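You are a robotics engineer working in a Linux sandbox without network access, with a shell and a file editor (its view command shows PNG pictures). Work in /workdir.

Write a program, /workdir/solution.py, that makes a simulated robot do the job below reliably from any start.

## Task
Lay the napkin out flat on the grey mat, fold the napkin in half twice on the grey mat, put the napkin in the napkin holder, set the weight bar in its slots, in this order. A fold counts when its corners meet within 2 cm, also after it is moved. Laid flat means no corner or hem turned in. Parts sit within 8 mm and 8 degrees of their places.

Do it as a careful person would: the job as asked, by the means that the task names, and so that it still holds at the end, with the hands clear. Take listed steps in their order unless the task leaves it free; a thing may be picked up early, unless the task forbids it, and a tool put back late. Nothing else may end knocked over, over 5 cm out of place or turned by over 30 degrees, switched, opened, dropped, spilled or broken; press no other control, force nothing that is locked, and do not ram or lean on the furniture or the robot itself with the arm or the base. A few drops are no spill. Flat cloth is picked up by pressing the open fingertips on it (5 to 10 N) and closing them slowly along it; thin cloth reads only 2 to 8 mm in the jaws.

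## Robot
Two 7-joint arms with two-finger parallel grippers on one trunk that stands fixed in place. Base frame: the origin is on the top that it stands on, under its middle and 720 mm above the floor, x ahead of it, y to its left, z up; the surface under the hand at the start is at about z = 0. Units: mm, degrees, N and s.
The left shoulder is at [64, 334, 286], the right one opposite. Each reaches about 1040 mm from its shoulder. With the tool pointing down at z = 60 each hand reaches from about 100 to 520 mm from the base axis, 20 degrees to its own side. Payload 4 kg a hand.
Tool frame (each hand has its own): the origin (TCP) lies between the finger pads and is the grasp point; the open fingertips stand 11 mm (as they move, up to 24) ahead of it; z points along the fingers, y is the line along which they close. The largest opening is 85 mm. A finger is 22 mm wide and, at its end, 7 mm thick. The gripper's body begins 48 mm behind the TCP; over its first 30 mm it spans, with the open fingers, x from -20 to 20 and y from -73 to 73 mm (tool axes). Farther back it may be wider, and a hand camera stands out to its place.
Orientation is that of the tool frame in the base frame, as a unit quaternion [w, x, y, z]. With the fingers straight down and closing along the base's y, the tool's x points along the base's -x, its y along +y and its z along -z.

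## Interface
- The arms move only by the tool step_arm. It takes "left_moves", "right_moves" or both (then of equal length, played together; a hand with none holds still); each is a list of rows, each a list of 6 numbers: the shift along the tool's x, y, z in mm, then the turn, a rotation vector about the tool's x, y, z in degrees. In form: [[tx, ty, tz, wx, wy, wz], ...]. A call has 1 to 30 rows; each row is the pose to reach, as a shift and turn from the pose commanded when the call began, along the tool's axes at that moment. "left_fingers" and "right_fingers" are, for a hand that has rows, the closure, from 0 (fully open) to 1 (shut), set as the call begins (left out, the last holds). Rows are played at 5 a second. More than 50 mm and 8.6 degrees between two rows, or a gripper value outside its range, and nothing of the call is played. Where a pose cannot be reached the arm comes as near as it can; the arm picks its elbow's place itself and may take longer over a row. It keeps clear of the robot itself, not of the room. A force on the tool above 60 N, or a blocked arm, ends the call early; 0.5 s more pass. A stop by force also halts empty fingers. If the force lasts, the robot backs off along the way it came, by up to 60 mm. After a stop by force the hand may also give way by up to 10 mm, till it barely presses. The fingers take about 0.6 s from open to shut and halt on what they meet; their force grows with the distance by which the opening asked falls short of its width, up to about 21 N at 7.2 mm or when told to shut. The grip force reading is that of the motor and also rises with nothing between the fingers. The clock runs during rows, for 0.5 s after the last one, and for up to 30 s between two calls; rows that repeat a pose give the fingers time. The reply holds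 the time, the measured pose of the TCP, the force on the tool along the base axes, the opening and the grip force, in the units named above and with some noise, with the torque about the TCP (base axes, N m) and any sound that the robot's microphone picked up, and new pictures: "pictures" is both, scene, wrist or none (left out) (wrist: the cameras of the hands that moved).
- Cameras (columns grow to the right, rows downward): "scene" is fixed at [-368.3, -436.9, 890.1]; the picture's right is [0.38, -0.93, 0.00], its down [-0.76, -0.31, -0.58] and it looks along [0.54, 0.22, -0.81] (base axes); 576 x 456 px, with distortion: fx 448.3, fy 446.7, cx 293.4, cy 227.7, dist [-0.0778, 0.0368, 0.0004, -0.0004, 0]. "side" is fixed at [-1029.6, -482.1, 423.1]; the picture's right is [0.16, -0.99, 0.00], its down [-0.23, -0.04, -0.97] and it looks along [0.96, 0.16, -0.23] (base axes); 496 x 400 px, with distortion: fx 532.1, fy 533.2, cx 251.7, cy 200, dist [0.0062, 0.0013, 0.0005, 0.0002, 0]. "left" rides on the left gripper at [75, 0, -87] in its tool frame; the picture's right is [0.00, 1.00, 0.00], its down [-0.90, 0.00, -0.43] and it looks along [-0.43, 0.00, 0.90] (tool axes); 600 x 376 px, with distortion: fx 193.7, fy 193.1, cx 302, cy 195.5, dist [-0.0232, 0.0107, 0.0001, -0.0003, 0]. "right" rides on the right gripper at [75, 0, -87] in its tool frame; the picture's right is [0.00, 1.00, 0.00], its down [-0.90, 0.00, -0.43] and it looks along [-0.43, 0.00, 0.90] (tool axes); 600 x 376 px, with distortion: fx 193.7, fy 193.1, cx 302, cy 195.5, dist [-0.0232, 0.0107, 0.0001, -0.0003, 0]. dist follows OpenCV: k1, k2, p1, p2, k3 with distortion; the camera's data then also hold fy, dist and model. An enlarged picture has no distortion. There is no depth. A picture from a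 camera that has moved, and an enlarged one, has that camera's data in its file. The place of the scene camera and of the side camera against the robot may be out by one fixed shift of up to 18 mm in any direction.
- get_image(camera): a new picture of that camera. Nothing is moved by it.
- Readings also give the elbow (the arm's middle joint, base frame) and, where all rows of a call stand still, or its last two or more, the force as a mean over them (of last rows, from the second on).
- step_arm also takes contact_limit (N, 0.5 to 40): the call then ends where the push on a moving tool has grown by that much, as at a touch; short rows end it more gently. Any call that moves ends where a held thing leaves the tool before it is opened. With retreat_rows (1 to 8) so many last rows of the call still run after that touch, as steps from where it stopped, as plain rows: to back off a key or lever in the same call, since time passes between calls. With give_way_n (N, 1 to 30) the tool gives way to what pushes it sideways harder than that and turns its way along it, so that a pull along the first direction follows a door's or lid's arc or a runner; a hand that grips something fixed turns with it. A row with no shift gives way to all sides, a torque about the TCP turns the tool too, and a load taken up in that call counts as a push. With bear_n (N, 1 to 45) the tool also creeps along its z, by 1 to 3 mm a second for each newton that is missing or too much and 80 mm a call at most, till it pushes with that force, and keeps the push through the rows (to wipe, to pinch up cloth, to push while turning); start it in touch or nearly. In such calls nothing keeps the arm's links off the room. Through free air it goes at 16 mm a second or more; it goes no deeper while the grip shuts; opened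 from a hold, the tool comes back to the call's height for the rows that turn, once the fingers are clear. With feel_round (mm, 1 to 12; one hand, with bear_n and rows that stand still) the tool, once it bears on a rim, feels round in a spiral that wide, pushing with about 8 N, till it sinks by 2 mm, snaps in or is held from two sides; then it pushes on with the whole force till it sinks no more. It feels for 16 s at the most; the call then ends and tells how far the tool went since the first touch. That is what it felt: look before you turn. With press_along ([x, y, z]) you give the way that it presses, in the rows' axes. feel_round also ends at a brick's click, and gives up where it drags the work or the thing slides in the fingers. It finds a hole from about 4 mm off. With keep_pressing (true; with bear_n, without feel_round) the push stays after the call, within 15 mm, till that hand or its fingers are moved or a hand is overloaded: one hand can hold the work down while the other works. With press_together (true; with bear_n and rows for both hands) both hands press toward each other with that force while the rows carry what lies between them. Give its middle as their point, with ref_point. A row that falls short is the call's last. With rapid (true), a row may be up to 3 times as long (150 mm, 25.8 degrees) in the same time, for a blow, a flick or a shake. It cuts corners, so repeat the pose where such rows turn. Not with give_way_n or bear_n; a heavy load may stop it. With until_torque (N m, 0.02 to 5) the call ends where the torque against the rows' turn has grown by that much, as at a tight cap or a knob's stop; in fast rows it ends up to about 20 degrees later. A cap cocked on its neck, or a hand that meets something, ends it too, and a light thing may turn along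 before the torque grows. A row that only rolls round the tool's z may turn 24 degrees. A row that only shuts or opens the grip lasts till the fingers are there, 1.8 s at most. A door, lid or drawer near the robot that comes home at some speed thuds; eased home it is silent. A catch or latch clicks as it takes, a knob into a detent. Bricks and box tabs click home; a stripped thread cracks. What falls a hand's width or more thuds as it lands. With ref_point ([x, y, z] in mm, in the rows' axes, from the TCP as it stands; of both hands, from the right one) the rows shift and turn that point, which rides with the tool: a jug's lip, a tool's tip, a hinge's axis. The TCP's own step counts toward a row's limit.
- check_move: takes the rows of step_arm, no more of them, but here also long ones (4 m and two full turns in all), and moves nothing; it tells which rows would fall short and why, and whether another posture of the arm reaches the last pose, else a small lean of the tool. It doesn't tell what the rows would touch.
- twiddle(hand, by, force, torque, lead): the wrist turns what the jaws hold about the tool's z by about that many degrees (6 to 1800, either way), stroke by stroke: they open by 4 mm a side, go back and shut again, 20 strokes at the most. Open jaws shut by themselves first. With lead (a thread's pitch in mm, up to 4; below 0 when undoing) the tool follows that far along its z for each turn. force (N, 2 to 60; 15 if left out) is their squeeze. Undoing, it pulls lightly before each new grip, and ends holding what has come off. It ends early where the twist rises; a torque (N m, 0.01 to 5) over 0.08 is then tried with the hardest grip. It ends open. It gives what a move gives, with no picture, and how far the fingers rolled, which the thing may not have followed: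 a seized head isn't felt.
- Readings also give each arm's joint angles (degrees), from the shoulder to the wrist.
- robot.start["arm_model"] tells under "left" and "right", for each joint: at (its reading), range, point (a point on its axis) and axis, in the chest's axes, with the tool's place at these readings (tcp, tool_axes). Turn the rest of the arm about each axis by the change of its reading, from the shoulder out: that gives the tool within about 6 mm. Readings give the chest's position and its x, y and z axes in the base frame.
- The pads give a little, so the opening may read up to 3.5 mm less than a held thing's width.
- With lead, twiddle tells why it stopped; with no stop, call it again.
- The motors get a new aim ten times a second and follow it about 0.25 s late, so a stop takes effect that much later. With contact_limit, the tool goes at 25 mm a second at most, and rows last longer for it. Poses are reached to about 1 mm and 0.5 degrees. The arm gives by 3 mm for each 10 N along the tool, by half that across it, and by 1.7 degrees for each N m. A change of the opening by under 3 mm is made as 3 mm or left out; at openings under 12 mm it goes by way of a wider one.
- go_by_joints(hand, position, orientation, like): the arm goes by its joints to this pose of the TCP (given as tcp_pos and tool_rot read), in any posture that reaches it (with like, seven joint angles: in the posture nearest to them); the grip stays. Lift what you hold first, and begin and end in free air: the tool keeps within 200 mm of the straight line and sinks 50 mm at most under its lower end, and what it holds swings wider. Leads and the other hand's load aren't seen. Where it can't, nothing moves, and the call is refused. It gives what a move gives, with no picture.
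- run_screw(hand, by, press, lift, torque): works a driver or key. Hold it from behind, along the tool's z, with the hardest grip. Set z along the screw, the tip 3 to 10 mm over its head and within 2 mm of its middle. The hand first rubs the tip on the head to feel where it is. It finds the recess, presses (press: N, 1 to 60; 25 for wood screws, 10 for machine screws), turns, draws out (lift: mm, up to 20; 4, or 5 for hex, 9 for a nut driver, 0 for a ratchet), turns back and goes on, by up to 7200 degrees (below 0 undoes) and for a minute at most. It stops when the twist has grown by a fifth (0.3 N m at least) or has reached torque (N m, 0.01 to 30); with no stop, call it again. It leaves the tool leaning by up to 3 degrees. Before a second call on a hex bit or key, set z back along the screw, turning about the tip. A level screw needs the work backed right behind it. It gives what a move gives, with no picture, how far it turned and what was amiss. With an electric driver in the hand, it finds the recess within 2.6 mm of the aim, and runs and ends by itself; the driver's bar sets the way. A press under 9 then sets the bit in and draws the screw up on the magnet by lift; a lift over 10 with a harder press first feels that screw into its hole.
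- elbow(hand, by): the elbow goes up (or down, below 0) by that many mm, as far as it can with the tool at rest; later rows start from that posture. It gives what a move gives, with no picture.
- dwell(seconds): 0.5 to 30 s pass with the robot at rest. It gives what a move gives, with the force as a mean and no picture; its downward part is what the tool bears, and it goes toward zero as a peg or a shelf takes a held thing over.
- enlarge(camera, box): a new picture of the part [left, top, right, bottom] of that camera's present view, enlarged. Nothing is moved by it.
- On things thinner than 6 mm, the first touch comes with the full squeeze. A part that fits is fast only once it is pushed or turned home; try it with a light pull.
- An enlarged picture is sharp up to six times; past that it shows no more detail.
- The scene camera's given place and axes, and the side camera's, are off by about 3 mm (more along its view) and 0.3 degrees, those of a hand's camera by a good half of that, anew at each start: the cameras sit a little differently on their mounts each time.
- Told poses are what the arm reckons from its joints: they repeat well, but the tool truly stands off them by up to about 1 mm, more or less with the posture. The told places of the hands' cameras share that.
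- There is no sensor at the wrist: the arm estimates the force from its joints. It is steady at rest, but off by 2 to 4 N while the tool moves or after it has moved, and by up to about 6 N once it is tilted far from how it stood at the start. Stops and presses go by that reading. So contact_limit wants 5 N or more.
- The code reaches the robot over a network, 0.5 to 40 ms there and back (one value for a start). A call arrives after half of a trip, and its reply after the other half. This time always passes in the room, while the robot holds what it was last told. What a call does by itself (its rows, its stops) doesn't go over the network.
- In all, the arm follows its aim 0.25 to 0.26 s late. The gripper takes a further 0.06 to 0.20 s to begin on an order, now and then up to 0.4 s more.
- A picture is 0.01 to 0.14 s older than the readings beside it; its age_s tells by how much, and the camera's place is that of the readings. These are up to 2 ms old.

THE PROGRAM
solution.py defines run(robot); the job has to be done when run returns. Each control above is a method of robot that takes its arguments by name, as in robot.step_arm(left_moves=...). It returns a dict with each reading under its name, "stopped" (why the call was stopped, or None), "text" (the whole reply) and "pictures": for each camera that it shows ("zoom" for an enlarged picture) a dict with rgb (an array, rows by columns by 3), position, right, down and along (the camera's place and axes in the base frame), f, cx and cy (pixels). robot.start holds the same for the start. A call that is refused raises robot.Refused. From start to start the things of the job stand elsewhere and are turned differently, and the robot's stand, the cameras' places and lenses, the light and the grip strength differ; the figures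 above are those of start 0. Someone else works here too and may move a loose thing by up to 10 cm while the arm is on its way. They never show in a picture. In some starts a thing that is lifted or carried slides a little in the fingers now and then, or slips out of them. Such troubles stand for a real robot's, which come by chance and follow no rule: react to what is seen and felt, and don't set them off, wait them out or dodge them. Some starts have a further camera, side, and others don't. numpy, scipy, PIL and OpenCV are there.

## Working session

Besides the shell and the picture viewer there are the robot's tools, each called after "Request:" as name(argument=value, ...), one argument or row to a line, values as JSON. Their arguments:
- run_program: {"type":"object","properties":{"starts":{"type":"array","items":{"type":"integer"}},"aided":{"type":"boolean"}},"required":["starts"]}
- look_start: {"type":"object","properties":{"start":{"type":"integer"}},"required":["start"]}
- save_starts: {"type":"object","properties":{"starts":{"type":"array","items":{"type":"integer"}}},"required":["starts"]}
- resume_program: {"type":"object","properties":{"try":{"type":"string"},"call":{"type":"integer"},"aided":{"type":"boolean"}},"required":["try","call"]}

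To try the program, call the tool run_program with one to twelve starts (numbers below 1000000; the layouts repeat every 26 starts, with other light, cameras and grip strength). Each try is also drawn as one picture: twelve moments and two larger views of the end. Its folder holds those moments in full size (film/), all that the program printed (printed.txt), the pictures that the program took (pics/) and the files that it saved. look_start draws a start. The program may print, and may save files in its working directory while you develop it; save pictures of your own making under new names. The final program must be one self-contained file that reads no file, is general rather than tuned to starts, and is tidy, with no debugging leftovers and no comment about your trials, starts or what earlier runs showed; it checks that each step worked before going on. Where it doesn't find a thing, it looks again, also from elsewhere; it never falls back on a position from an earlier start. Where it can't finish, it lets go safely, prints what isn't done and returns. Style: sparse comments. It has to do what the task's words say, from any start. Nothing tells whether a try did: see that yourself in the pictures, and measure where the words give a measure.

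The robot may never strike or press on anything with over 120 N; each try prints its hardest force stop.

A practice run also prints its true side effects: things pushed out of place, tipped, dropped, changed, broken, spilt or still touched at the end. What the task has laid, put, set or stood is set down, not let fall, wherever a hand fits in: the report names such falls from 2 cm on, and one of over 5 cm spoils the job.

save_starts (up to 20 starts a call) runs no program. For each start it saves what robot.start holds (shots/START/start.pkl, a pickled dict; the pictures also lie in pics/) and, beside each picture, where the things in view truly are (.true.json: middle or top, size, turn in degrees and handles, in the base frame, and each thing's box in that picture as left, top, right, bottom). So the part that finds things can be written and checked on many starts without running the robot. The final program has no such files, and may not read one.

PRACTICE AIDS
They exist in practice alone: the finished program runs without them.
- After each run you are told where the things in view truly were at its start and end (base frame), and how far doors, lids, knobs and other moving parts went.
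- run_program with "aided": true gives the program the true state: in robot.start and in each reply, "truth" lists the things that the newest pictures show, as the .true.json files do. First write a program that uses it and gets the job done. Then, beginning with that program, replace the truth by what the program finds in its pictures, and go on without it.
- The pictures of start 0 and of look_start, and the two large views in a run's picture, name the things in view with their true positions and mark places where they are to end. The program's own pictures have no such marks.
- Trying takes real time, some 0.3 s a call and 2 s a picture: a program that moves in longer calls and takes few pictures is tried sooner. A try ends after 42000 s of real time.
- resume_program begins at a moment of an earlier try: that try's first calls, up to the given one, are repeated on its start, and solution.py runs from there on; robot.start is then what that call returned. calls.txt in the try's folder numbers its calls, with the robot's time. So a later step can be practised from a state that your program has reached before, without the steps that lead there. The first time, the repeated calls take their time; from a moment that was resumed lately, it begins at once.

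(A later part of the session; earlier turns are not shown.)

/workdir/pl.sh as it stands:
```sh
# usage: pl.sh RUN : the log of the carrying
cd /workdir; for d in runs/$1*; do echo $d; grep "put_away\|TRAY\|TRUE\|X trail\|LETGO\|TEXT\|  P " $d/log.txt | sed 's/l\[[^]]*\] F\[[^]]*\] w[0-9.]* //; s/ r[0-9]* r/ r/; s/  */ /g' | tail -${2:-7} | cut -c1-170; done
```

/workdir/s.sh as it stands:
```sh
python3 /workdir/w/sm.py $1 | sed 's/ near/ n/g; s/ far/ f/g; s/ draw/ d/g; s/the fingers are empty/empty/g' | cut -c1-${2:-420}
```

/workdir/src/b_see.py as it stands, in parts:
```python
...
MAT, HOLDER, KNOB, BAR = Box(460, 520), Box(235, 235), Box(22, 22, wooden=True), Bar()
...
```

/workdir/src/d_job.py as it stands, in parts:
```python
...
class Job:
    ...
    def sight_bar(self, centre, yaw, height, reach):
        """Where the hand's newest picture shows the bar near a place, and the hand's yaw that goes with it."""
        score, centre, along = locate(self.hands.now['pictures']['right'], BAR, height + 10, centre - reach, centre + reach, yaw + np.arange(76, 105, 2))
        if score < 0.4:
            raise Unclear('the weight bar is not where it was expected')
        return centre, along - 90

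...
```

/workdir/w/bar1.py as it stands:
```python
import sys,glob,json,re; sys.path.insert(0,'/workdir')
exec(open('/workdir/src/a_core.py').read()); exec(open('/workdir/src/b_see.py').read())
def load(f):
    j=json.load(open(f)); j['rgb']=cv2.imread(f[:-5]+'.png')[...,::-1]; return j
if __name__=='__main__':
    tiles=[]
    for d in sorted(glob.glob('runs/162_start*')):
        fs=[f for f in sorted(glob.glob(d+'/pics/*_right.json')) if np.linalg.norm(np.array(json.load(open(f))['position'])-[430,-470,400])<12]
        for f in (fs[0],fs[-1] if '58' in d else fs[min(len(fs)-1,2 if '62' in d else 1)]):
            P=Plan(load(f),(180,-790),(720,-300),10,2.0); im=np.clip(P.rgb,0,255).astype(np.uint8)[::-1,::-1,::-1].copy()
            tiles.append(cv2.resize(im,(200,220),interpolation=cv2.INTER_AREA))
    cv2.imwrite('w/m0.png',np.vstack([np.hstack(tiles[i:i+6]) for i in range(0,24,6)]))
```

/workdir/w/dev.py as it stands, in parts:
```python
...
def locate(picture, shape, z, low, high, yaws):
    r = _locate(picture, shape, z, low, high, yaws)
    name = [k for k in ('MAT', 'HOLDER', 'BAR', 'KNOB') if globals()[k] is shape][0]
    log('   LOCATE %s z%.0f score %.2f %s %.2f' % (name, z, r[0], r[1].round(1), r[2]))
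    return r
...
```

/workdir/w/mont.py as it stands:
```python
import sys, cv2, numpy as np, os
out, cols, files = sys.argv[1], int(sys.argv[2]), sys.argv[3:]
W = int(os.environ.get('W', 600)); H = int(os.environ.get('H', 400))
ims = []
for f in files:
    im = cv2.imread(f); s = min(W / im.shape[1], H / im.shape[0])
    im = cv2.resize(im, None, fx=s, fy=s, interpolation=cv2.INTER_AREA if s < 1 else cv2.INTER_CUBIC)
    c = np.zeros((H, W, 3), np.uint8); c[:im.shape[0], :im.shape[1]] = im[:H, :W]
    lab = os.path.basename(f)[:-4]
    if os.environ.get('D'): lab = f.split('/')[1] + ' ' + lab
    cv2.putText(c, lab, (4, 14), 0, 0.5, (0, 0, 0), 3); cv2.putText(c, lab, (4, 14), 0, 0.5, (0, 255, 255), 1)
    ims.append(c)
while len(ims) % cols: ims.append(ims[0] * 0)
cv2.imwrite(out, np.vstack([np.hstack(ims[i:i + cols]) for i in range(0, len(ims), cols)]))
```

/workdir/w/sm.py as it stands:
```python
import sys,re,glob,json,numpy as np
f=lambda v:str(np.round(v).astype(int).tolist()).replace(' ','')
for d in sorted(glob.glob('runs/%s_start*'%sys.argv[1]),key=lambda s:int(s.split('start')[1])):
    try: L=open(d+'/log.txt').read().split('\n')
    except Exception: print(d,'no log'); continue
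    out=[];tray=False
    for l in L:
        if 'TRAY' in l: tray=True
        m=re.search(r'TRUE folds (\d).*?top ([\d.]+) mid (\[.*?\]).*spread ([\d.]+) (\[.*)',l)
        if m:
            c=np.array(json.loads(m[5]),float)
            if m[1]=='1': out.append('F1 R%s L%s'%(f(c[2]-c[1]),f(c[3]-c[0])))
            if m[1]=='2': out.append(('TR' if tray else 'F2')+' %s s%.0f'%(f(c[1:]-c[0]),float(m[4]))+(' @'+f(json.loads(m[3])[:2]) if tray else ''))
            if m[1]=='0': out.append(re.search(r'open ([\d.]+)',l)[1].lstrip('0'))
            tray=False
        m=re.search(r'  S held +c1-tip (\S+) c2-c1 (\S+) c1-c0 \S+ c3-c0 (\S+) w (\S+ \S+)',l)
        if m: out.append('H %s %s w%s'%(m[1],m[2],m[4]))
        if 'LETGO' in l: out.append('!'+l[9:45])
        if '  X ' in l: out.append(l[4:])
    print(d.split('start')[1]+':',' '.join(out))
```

```bash
cd /workdir; sh s.sh 167 480 | sed 's/the weight bar is not/bar not/g; s/ H \[[^]]*\] \[[^]]*\] w[0-9.]* [0-9.]*//'; for s in 64 65 66 67 68 69 70 71 72 73 74 75; do echo -n "$s "; grep "  P next_step run right\|TRAY" runs/167_start$s/log.txt | head -2 | sed 's/  P next_step run right//; s/len.*sides/sides/; s/truth.*//' | tr '\n' ' '; echo; done
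```

```text
64: .53 .53 d .8 n 1.0 .98 .99 F1 R[8,6,-2] L[1,4,0] F2 [[-1,-4,7],[0,7,5],[1,3,1]] s11 TR [[-19,1,5],[-4,-3,5],[-3,-3,0]] s20 @[101,-593] TR [[-8,1,4],[-2,-2,3],[-3,-3,0]] s9 @[102,-593] BAR False [297.0,-607.0,17.0] 91.0 0 hold [2.7,1.1] !empty BAR True [99.0,-581.0,35.0] 90.0 0 hold [2.3,0.3]
65: .53 .53 d .8 n 1.0 .97 .98 F1 R[10,7,-3] L[8,3,-1] F2 [[0,1,7],[2,6,5],[8,3,0]] s11 TR [[-16,1,6],[-3,2,6],[0,-7,0]] s19 @[94,-572] TR [[-7,3,5],[-3,2,4],[0,-7,0]] s13 @[96,-572] !bar not where it was e BAR False [300.0,-605.0,17.0] -90.0 0 hold [-1.7,-0.9] BAR True [100.0,-580.0,35.0] -90.0 0 hold [-1.3,-0.9]
66: .52 !bar not in the fingers .52 !empty .52 !empty .52 !empty .52 .52 d .72 n 1.0 .97 .98 F1 R[7,4,-2] L[5,6,-1] F2 [[10,-3,7],[9,10,5],[6,5,1]] s14 TR [[-19,-11,4],[-3,-12,6],[0,-8,0]] s22 @[107,-589] TR [[-6,-11,2],[8,-12,3],[0,-8,1]] s15 @[110,-590] TR [[0,-9,3],[7,-12,2],[-1,-8,1]] s14 @[112,-590] !bar not in the fingers !empty
67: .54 .54 d .83 n 1.0 .99 .98 F1 R[12,5,-3] L[7,1,-2] F2 [[4,2,7],[5,14,4],[9,-1,0]] s16 TR [[-22,-10,4],[-4,-9,6],[-4,-10,0]] s24 @[101,-595] TR [[-12,-9,4],[-3,-9,4],[-4,-10,0]] s16 @[102,-595] TR [[-6,-7,3],[-3,-10,2],[-4,-10,0]] s11 @[103,-595] BAR False [297.0,-608.0,17.0] -90.0 0 hold [2.3,3.5] BAR True [99.0,-582.0,35.0] -90.0 0 hold [1.9,4.3]
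68: .54 .54 d .8 n 1.0 .98 .97 F1 R[7,5,-1] L[8,2,-2] F2 [[4,-9,14],[5,-6,7],[9,2,0]] s18 TR [[-16,-5,3],[-3,-8,3],[-2,-9,0]] s17 @[104,-587] TR [[-10,-5,3],[-3,-8,2],[-2,-9,0]] s12 @[105,-588] BAR False [298.0,-605.0,17.0] 90.0 0 hold [1.1,0.3] BAR True [100.0,-581.0,35.0] 90.0 0 hold [1.1,1.1]
69: .54 .54 d .79 n 1.0 .97 .97 F1 R[6,5,-1] L[0,5,1] F2 [[-7,-4,10],[-6,2,7],[0,5,1]] s14 TR [[-30,-6,-5],[-2,9,6],[0,1,6]] s34 @[105,-566] TR [[-16,1,0],[-2,9,7],[0,0,6]] s18 @[108,-565] TR [[-14,4,1],[-1,11,8],[-1,1,7]] s16 @[109,-565] TR [[-11,5,1],[-1,13,11],[-1,2,8]] s17 @[110,-565] TR [[-10,6,2],[-1,13,10],[-1,2,8]] s16 @[110,-564] BAR False [298.0,-607.0,17.0] -90.0 0 hold [1.1,1.1] !bar not in its slots BAR False [299.0,
70: .55 .55 d .77 n 1.0 .98 .98 F1 R[7,5,-1] L[1,3,0] F2 [[1,-5,6],[3,5,4],[3,3,1]] s10 TR [[-21,20,4],[-1,1,9],[-2,-1,9]] s29 @[100,-590] TR [[-3,19,4],[0,0,9],[-1,-1,9]] s21 @[102,-591] BAR False [301.0,-603.0,17.0] -89.0 0 hold [1.1,-1.7] BAR True [101.0,-582.0,35.0] -90.0 0 hold [0.3,-0.9]
71: .53 .53 d .76 n 1.0 .98 .98 F1 R[6,3,-1] L[8,1,-1] F2 [[9,6,4],[10,14,2],[8,1,1]] s17 TR [[-22,-13,7],[-8,-13,9],[-5,-10,0]] s26 @[103,-593] TR [[-11,-13,5],[2,-13,5],[-4,-10,0]] s18 @[106,-593] TR [[-4,-12,4],[3,-13,4],[-4,-10,0]] s14 @[107,-593] TR [[-4,-11,3],[3,-13,2],[-4,-10,0]] s14 @[107,-593] TR [[-3,-11,3],[3,-13,2],[-4,-10,0]] s14 @[107,-593] TR [[-3,-11,3],[3,-13,2],[-4,-10,0]] s14 @[107,-593] !bar not in the finger
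72: .58 !bar not in the fingers .58 .58 d .82 n 1.0 .96 .97 F1 R[9,9,-3] L[-1,6,1] F2 [[-173,-154,25],[-17,-3,6],[-3,3,2]] s233 TR [[-180,115,-4],[-4,14,5],[1,3,4]] s214 @[110,-552] TR [[-178,111,-5],[0,21,11],[4,8,10]] s210 @[113,-553] BAR False [298.0,-606.0,17.0] -89.0 0 hold [-0.9,0.3] BAR True [101.0,-579.0,35.0] -90.0 0 hold [-0.9,0.3]
73: .51 !bar not in the fingers .51 .51 d .78 n 1.0 .96 .98 F1 R[9,6,-2] L[5,7,0] F2 [[3,0,6],[4,3,4],[6,5,0]] s8 TR [[-17,3,5],[-2,-2,6],[3,-5,0]] s22 @[98,-575] TR [[-7,4,4],[-1,-2,4],[3,-5,0]] s14 @[100,-575] BAR False [296.0,-607.0,17.0] -90.0 0 hold [1.1,2.3] BAR True [100.0,-580.0,35.0] -90.0 0 hold [1.1,1.1]
74: .52 .52 d .79 n 1.0 .99 .99 F1 R[9,7,-2] L[1,6,0] F2 [[-2,-3,7],[-2,3,6],[2,3,1]] s9 TR [[-14,3,6],[1,4,7],[2,-3,0]] s18 @[98,-581] TR [[-4,8,6],[2,4,6],[2,-3,0]] s14 @[99,-581] !empty !empty BAR False [301.0,-606.0,17.0] -91.0 0 hold [-1.3,1.5] BAR True [100.0,-580.0,35.0] -90.0 0 hold [-0.9,1.5]
75: .54 .54 d .81 n 1.0 .98 .99 F1 R[9,8,-1] L[4,5,0] F2 [[5,8,6],[6,16,2],[5,3,1]] s17 TR [[-14,-10,5],[8,-6,5],[4,-5,1]] s22 @[109,-581] TR [[3,-7,13],[13,-4,5],[8,-3,0]] s15 @[115,-581] TR [[9,-3,12],[13,-4,6],[8,-2,0]] s15 @[115,-581] BAR False [297.0,-608.0,17.0] -89.0 0 hold [3.1,2.3] BAR True [99.0,-579.0,35.0] -90.0 0 hold [2.3,2.3]
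64  -2.86 -3.00 7.0 2.0    TRAY middle [  99.5 -591.4] turn -7.8 sides [197.0, 194.0, 187.0, 200.0] area 0.260  
65  -3.33 -3.00 8.6 6.0    TRAY middle [  93. -569.] turn 1.8 sides [196.0, 185.0, 193.0, 196.0] area 0.258  
66  -3.09 -3.00 9.2 2.4    TRAY middle [ 110.4 -589.6] turn -9.0 sides [201.0, 187.0, 188.0, 191.0] area 0.255  
67  -3.21 -3.00 6.7 2.1    TRAY middle [  98.8 -599.8] turn -5.8 sides [208.0, 195.0, 187.0, 199.0] area 0.271  
68  -2.64 -3.00 5.6 2.1    TRAY middle [ 103.5 -586.4] turn -4.6 sides [196.0, 187.0, 187.0, 196.0] area 0.260  
69  -2.87 -3.00 8.4 4.8    TRAY middle [ 101.4 -564.6] turn 12.1 sides [197.0, 168.0, 187.0, 190.0] area 0.256  
70  -3.44 -3.00 8.8 2.9    TRAY middle [  99.9 -589.5] turn -9.4 sides [189.0, 193.0, 184.0, 194.0] area 0.247  
71  -3.00 -3.00 6.3 2.0    TRAY middle [ 101.8 -592.8] turn -8.5 sides [206.0, 192.0, 186.0, 198.0] area 0.266  
72  -3.21 -3.00 7.3 1.7    TRAY middle [ 113.2 -551.8] turn 11.7 sides [151.0, 164.0, 185.0, 190.0] area 0.234  
73  -3.12 -3.00 6.6 2.6    TRAY middle [  96.8 -574.1] turn 5.2 sides [194.0, 182.0, 185.0, 196.0] area 0.252  
74  -3.21 -3.00 6.3 3.2    TRAY middle [  95.4 -581.1] turn 1.2 sides [200.0, 184.0, 190.0, 194.0] area 0.264  
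75  -3.44 -3.00 8.5 7.1    TRAY middle [ 109.  -582.9] turn 1.6 sides [205.0, 186.0, 180.0, 198.0] area 0.277  
```

```bash
cd /workdir && D=1 W=220 H=220 python3 w/mont.py w/m0.png 6 $(for s in 64 65 66 67 68 69 70 71 72 73 74 75; do ls runs/167_start$s/s*_tray.png | head -1; done)
```

```text
(no output)
```

View /workdir/w/m0.png

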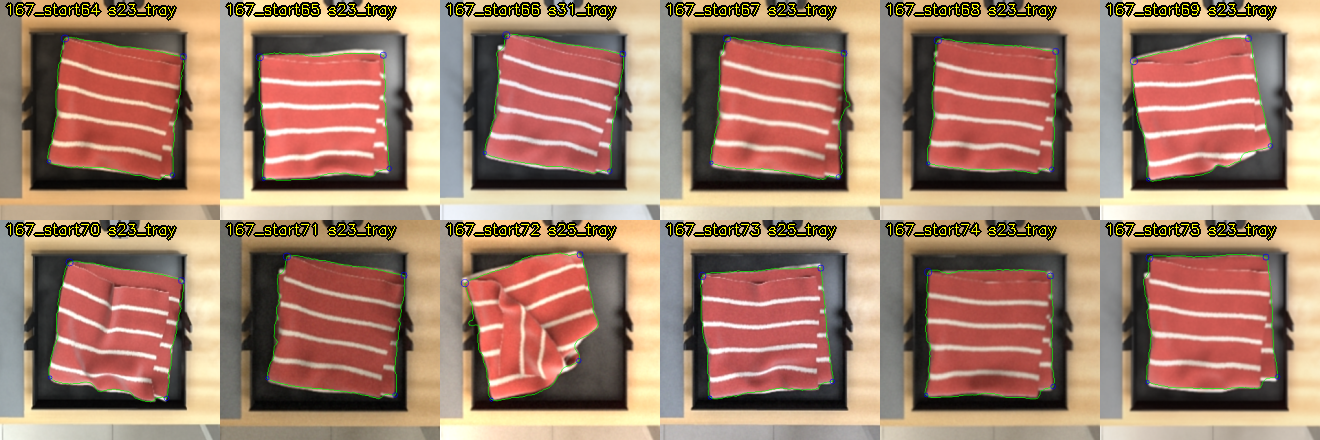

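```bash
cd /workdir && f() { grep -B$2 "LETGO" runs/167_start$1/log.txt | grep -v "HOLDER\|TRUE\|^look\|  U \|^swing\|SEEN\|^clear\|^let_go" | sed 's/l\[[^]]*\] F\[[^]]*\] w[0-9.]* //; s/ r[0-9]* r/ r/; s/| \[\[.*\]\] [0-9.]* [0-9.]*//; s/  */ /g' | cut -c1-120 | head -$3; echo; }; f 66 4 32; f 74 4 12; f 64 4 6; f 69 4 10
```

```text
 LOCATE BAR z10 score 0.81 [ 281.6 -572. ] 82.25
take_bar:1 t19.8 r[277,-572,46] F[-1,0,0] w50.4 
take_bar:4 t21.5 r[278,-571,16] F[0,1,0] w50.4 
take_bar:1 t22.9 r[278,-572,16] F[0,-1,1] w0.0 
 LETGO the weight bar is not in the fingers
--
take_bar:4 t39.0 r[295,-635,16] F[0,-1,1] w49.6 
take_bar:1 t40.6 r[295,-635,16] F[0,-1,1] w24.8 
carry_bar:30 t46.0 r[471,-571,37] F[1,1,2] w0.0 STOP 21 (right hand): the held thing left the tool; the commanded pose i
carry_bar:1 t46.7 r[471,-571,37] F[0,1,2] w0.0 
 LETGO the fingers are empty
--
take_bar:4 t66.0 r[476,-577,16] F[-1,-1,2] w50.4 
take_bar:1 t67.1 r[476,-577,16] F[-1,0,2] w24.8 
carry_bar:16 t70.7 r[604,-570,33] F[1,-1,1] w0.0 STOP 16 (right hand): the held thing left the tool; the commanded pose 
carry_bar:1 t71.4 r[604,-570,33] F[0,0,1] w0.0 
 LETGO the fingers are empty
--
take_bar:4 t91.7 r[548,-569,16] F[0,-1,2] w50.4 
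take_bar:1 t92.8 r[548,-570,16] F[2,-2,1] w24.8 
carry_bar:4 t94.7 r[604,-570,34] F[1,0,1] w0.0 STOP 4 (right hand): the held thing left the tool; the commanded pose is 
carry_bar:1 t95.2 r[604,-570,34] F[1,0,1] w0.0 STOP 1 (right hand): the held thing left the tool; the commanded pose is 
 LETGO the fingers are empty
--
take_bar:1 t387.8 r[605,-570,16] F[1,-1,1] w24.8 
carry_bar:30 t395.0 r[346,-607,33] F[0,0,1] w24.8 
carry_bar:2 t395.9 r[298,-606,35] F[0,0,1] w24.0 
lower_bar:5 t396.7 r[300,-607,38] F[1,0,6] w0.0 STOP 1 (right hand): the force on the tool changed by as much as was ask
 LETGO the weight bar is not in the fingers
--
take_bar:1 t419.9 r[297,-608,16] F[0,0,1] w24.8 
 LOCATE BAR z10 score 0.83 [ 299.8 -609. ] 90.50

take_bar:4 t302.1 r[605,-570,15] F[-1,2,0] w50.4 
take_bar:1 t303.7 r[605,-571,15] F[0,0,-1] w24.8 
carry_bar:30 t306.4 r[489,-605,34] F[-2,2,-1] w0.0 STOP 12 (right hand): the held thing left the tool; the commanded pos
carry_bar:1 t307.1 r[490,-605,34] F[-2,2,-1] w0.0 
 LETGO the fingers are empty
--
take_bar:4 t327.0 r[514,-603,15] F[-1,1,0] w49.7 
take_bar:1 t328.1 r[514,-603,16] F[-1,2,-1] w24.8 
carry_bar:24 t332.5 r[418,-606,34] F[-1,-1,2] w0.0 STOP 20 (right hand): the held thing left the tool; the commanded pos
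carry_bar:1 t333.2 r[418,-606,34] F[0,-1,1] w0.0 
 LETGO the fingers are empty

take_bar:1 t334.4 r[291,-607,16] F[-3,0,0] w24.8 
 LOCATE BAR z10 score 0.85 [ 295.4 -607.4] 90.75
carry_bar:10 t336.2 r[220,-579,61] F[-1,-1,0] w0.0 STOP 5 (right hand): the held thing left the tool; the commanded pose
carry_bar:1 t336.9 r[220,-579,62] F[-1,-1,0] w0.0 
 LETGO the fingers are empty

release_bar:3 t365.9 r[93,-580,126] F[0,-2,-2] w50.0 
 LOCATE KNOB z52 score 0.51 [ 99.8 -581.4] 0.00
 LOCATE BAR z30 score 0.48 [ 90.4 -581.6] 102.00
 LETGO the weight bar is not in its slots
--
release_bar:3 t432.6 r[94,-581,126] F[0,0,-2] w50.0 
 LOCATE KNOB z52 score 0.51 [ 99. -581.4] 0.00
 LOCATE BAR z30 score 0.49 [ 90. -581.6] 102.00
 LETGO the weight bar is not in its slots
--
```

```bash
cd /workdir && cat > w/bar6.py <<'E'
exec(open('/workdir/w/bar1.py').read().split("if __name__")[0])
for d in sorted(glob.glob('runs/16[27]_start*')):
    fs=[f for f in sorted(glob.glob(d+'/pics/*_right.json')) if abs(json.load(open(f))['position'][2]-300)<12 and json.load(open(f))['position'][0]<170]
    c=np.array([100,-530 if '57' in d else -580]); o=[]
    for f in (fs[1],fs[-1]):
        k=locate(load(f),KNOB,52,c-85,c+85,[0]); r=locate(load(f),BAR,30,c-4,c+4,[88,90,92]); o.append('%.2f/%.2f'%(k[0],r[0]))
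    print(d[-2:],*o,end=' | ')
E
python3 w/bar6.py; echo; grep -h "SEEN" runs/167_start*/log.txt runs/162_start*/log.txt | awk '$3<0.3' | sed 's/corners.*len/len/; s/square.*//' | head -12; D=1 W=215 H=245 python3 w/mont.py w/m0.png 6 $(for s in 64 65 66 67 68 69 70 71 72 73 74 75; do ls runs/167_start$s/s*_survey.png | tail -1; done)
```

```text
52 0.09/0.14 0.43/0.53 | 53 0.08/0.15 0.48/0.72 | 54 0.12/0.19 0.48/0.70 | 55 0.09/0.14 0.46/0.71 | 56 0.11/0.13 0.36/0.23 | 57 0.07/0.14 0.47/0.65 | 58 0.11/0.22 0.12/0.22 | 59 0.11/0.26 0.46/0.30 | 60 0.09/0.25 0.09/0.27 | 61 0.07/0.22 0.52/0.69 | 62 0.06/0.18 0.49/0.59 | 63 0.10/0.23 0.48/0.56 | 64 0.15/0.21 0.43/0.62 | 65 0.08/0.20 0.49/0.44 | 66 0.06/0.21 0.06/0.22 | 67 0.10/0.19 0.45/0.55 | 68 0.09/0.18 0.49/0.58 | 69 0.09/0.22 0.50/0.50 | 70 0.07/0.19 0.53/0.64 | 71 0.13/0.20 0.47/0.67 | 72 0.13/0.23 0.48/0.67 | 73 0.06/0.18 0.54/0.56 | 74 0.08/0.12 0.45/0.69 | 75 0.10/0.37 0.49/0.65 | 
   SEEN area 0.251 no dep -7.5 len [182.0, 189.0, 183.0, 176.0] sides [181.0, 197.0, 191.0, 184.0] 
   SEEN area 0.251 no dep -5.6 len [185.0, 192.0, 179.0, 179.0] sides [184.0, 202.0, 186.0, 188.0] 
   SEEN area 0.255 no dep -9.4 len [186.0, 194.0, 183.0, 174.0] sides [184.0, 202.0, 190.0, 188.0] 
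   SEEN area 0.261 no dep -5.0 len [190.0, 197.0, 185.0, 176.0] sides [191.0, 205.0, 189.0, 186.0] 
   SEEN area 0.252 no dep -6.6 len [182.0, 198.0, 179.0, 183.0] sides [183.0, 208.0, 180.0, 195.0] 
   SEEN area 0.249 no dep -4.0 len [183.0, 185.0, 183.0, 180.0] sides [180.0, 196.0, 183.0, 187.0] 
   SEEN area 0.252 no dep -8.5 len [183.0, 188.0, 186.0, 177.0] sides [183.0, 199.0, 195.0, 184.0] 
   SEEN area 0.257 no dep -4.3 len [188.0, 194.0, 185.0, 175.0] sides [188.0, 201.0, 189.0, 181.0] 
   SEEN area 0.259 no dep -6.8 len [181.0, 192.0, 180.0, 182.0] sides [183.0, 200.0, 182.0, 187.0] 
   SEEN area 0.251 no dep -8.1 len [187.0, 187.0, 180.0, 176.0] sides [186.0, 199.0, 185.0, 187.0] 
   SEEN area 0.254 no dep -5.3 len [186.0, 191.0, 184.0, 177.0] sides [184.0, 202.0, 186.0, 185.0] 
   SEEN area 0.261 no dep -8.3 len [188.0, 192.0, 186.0, 173.0] sides [190.0, 203.0, 195.0, 179.0] 
```

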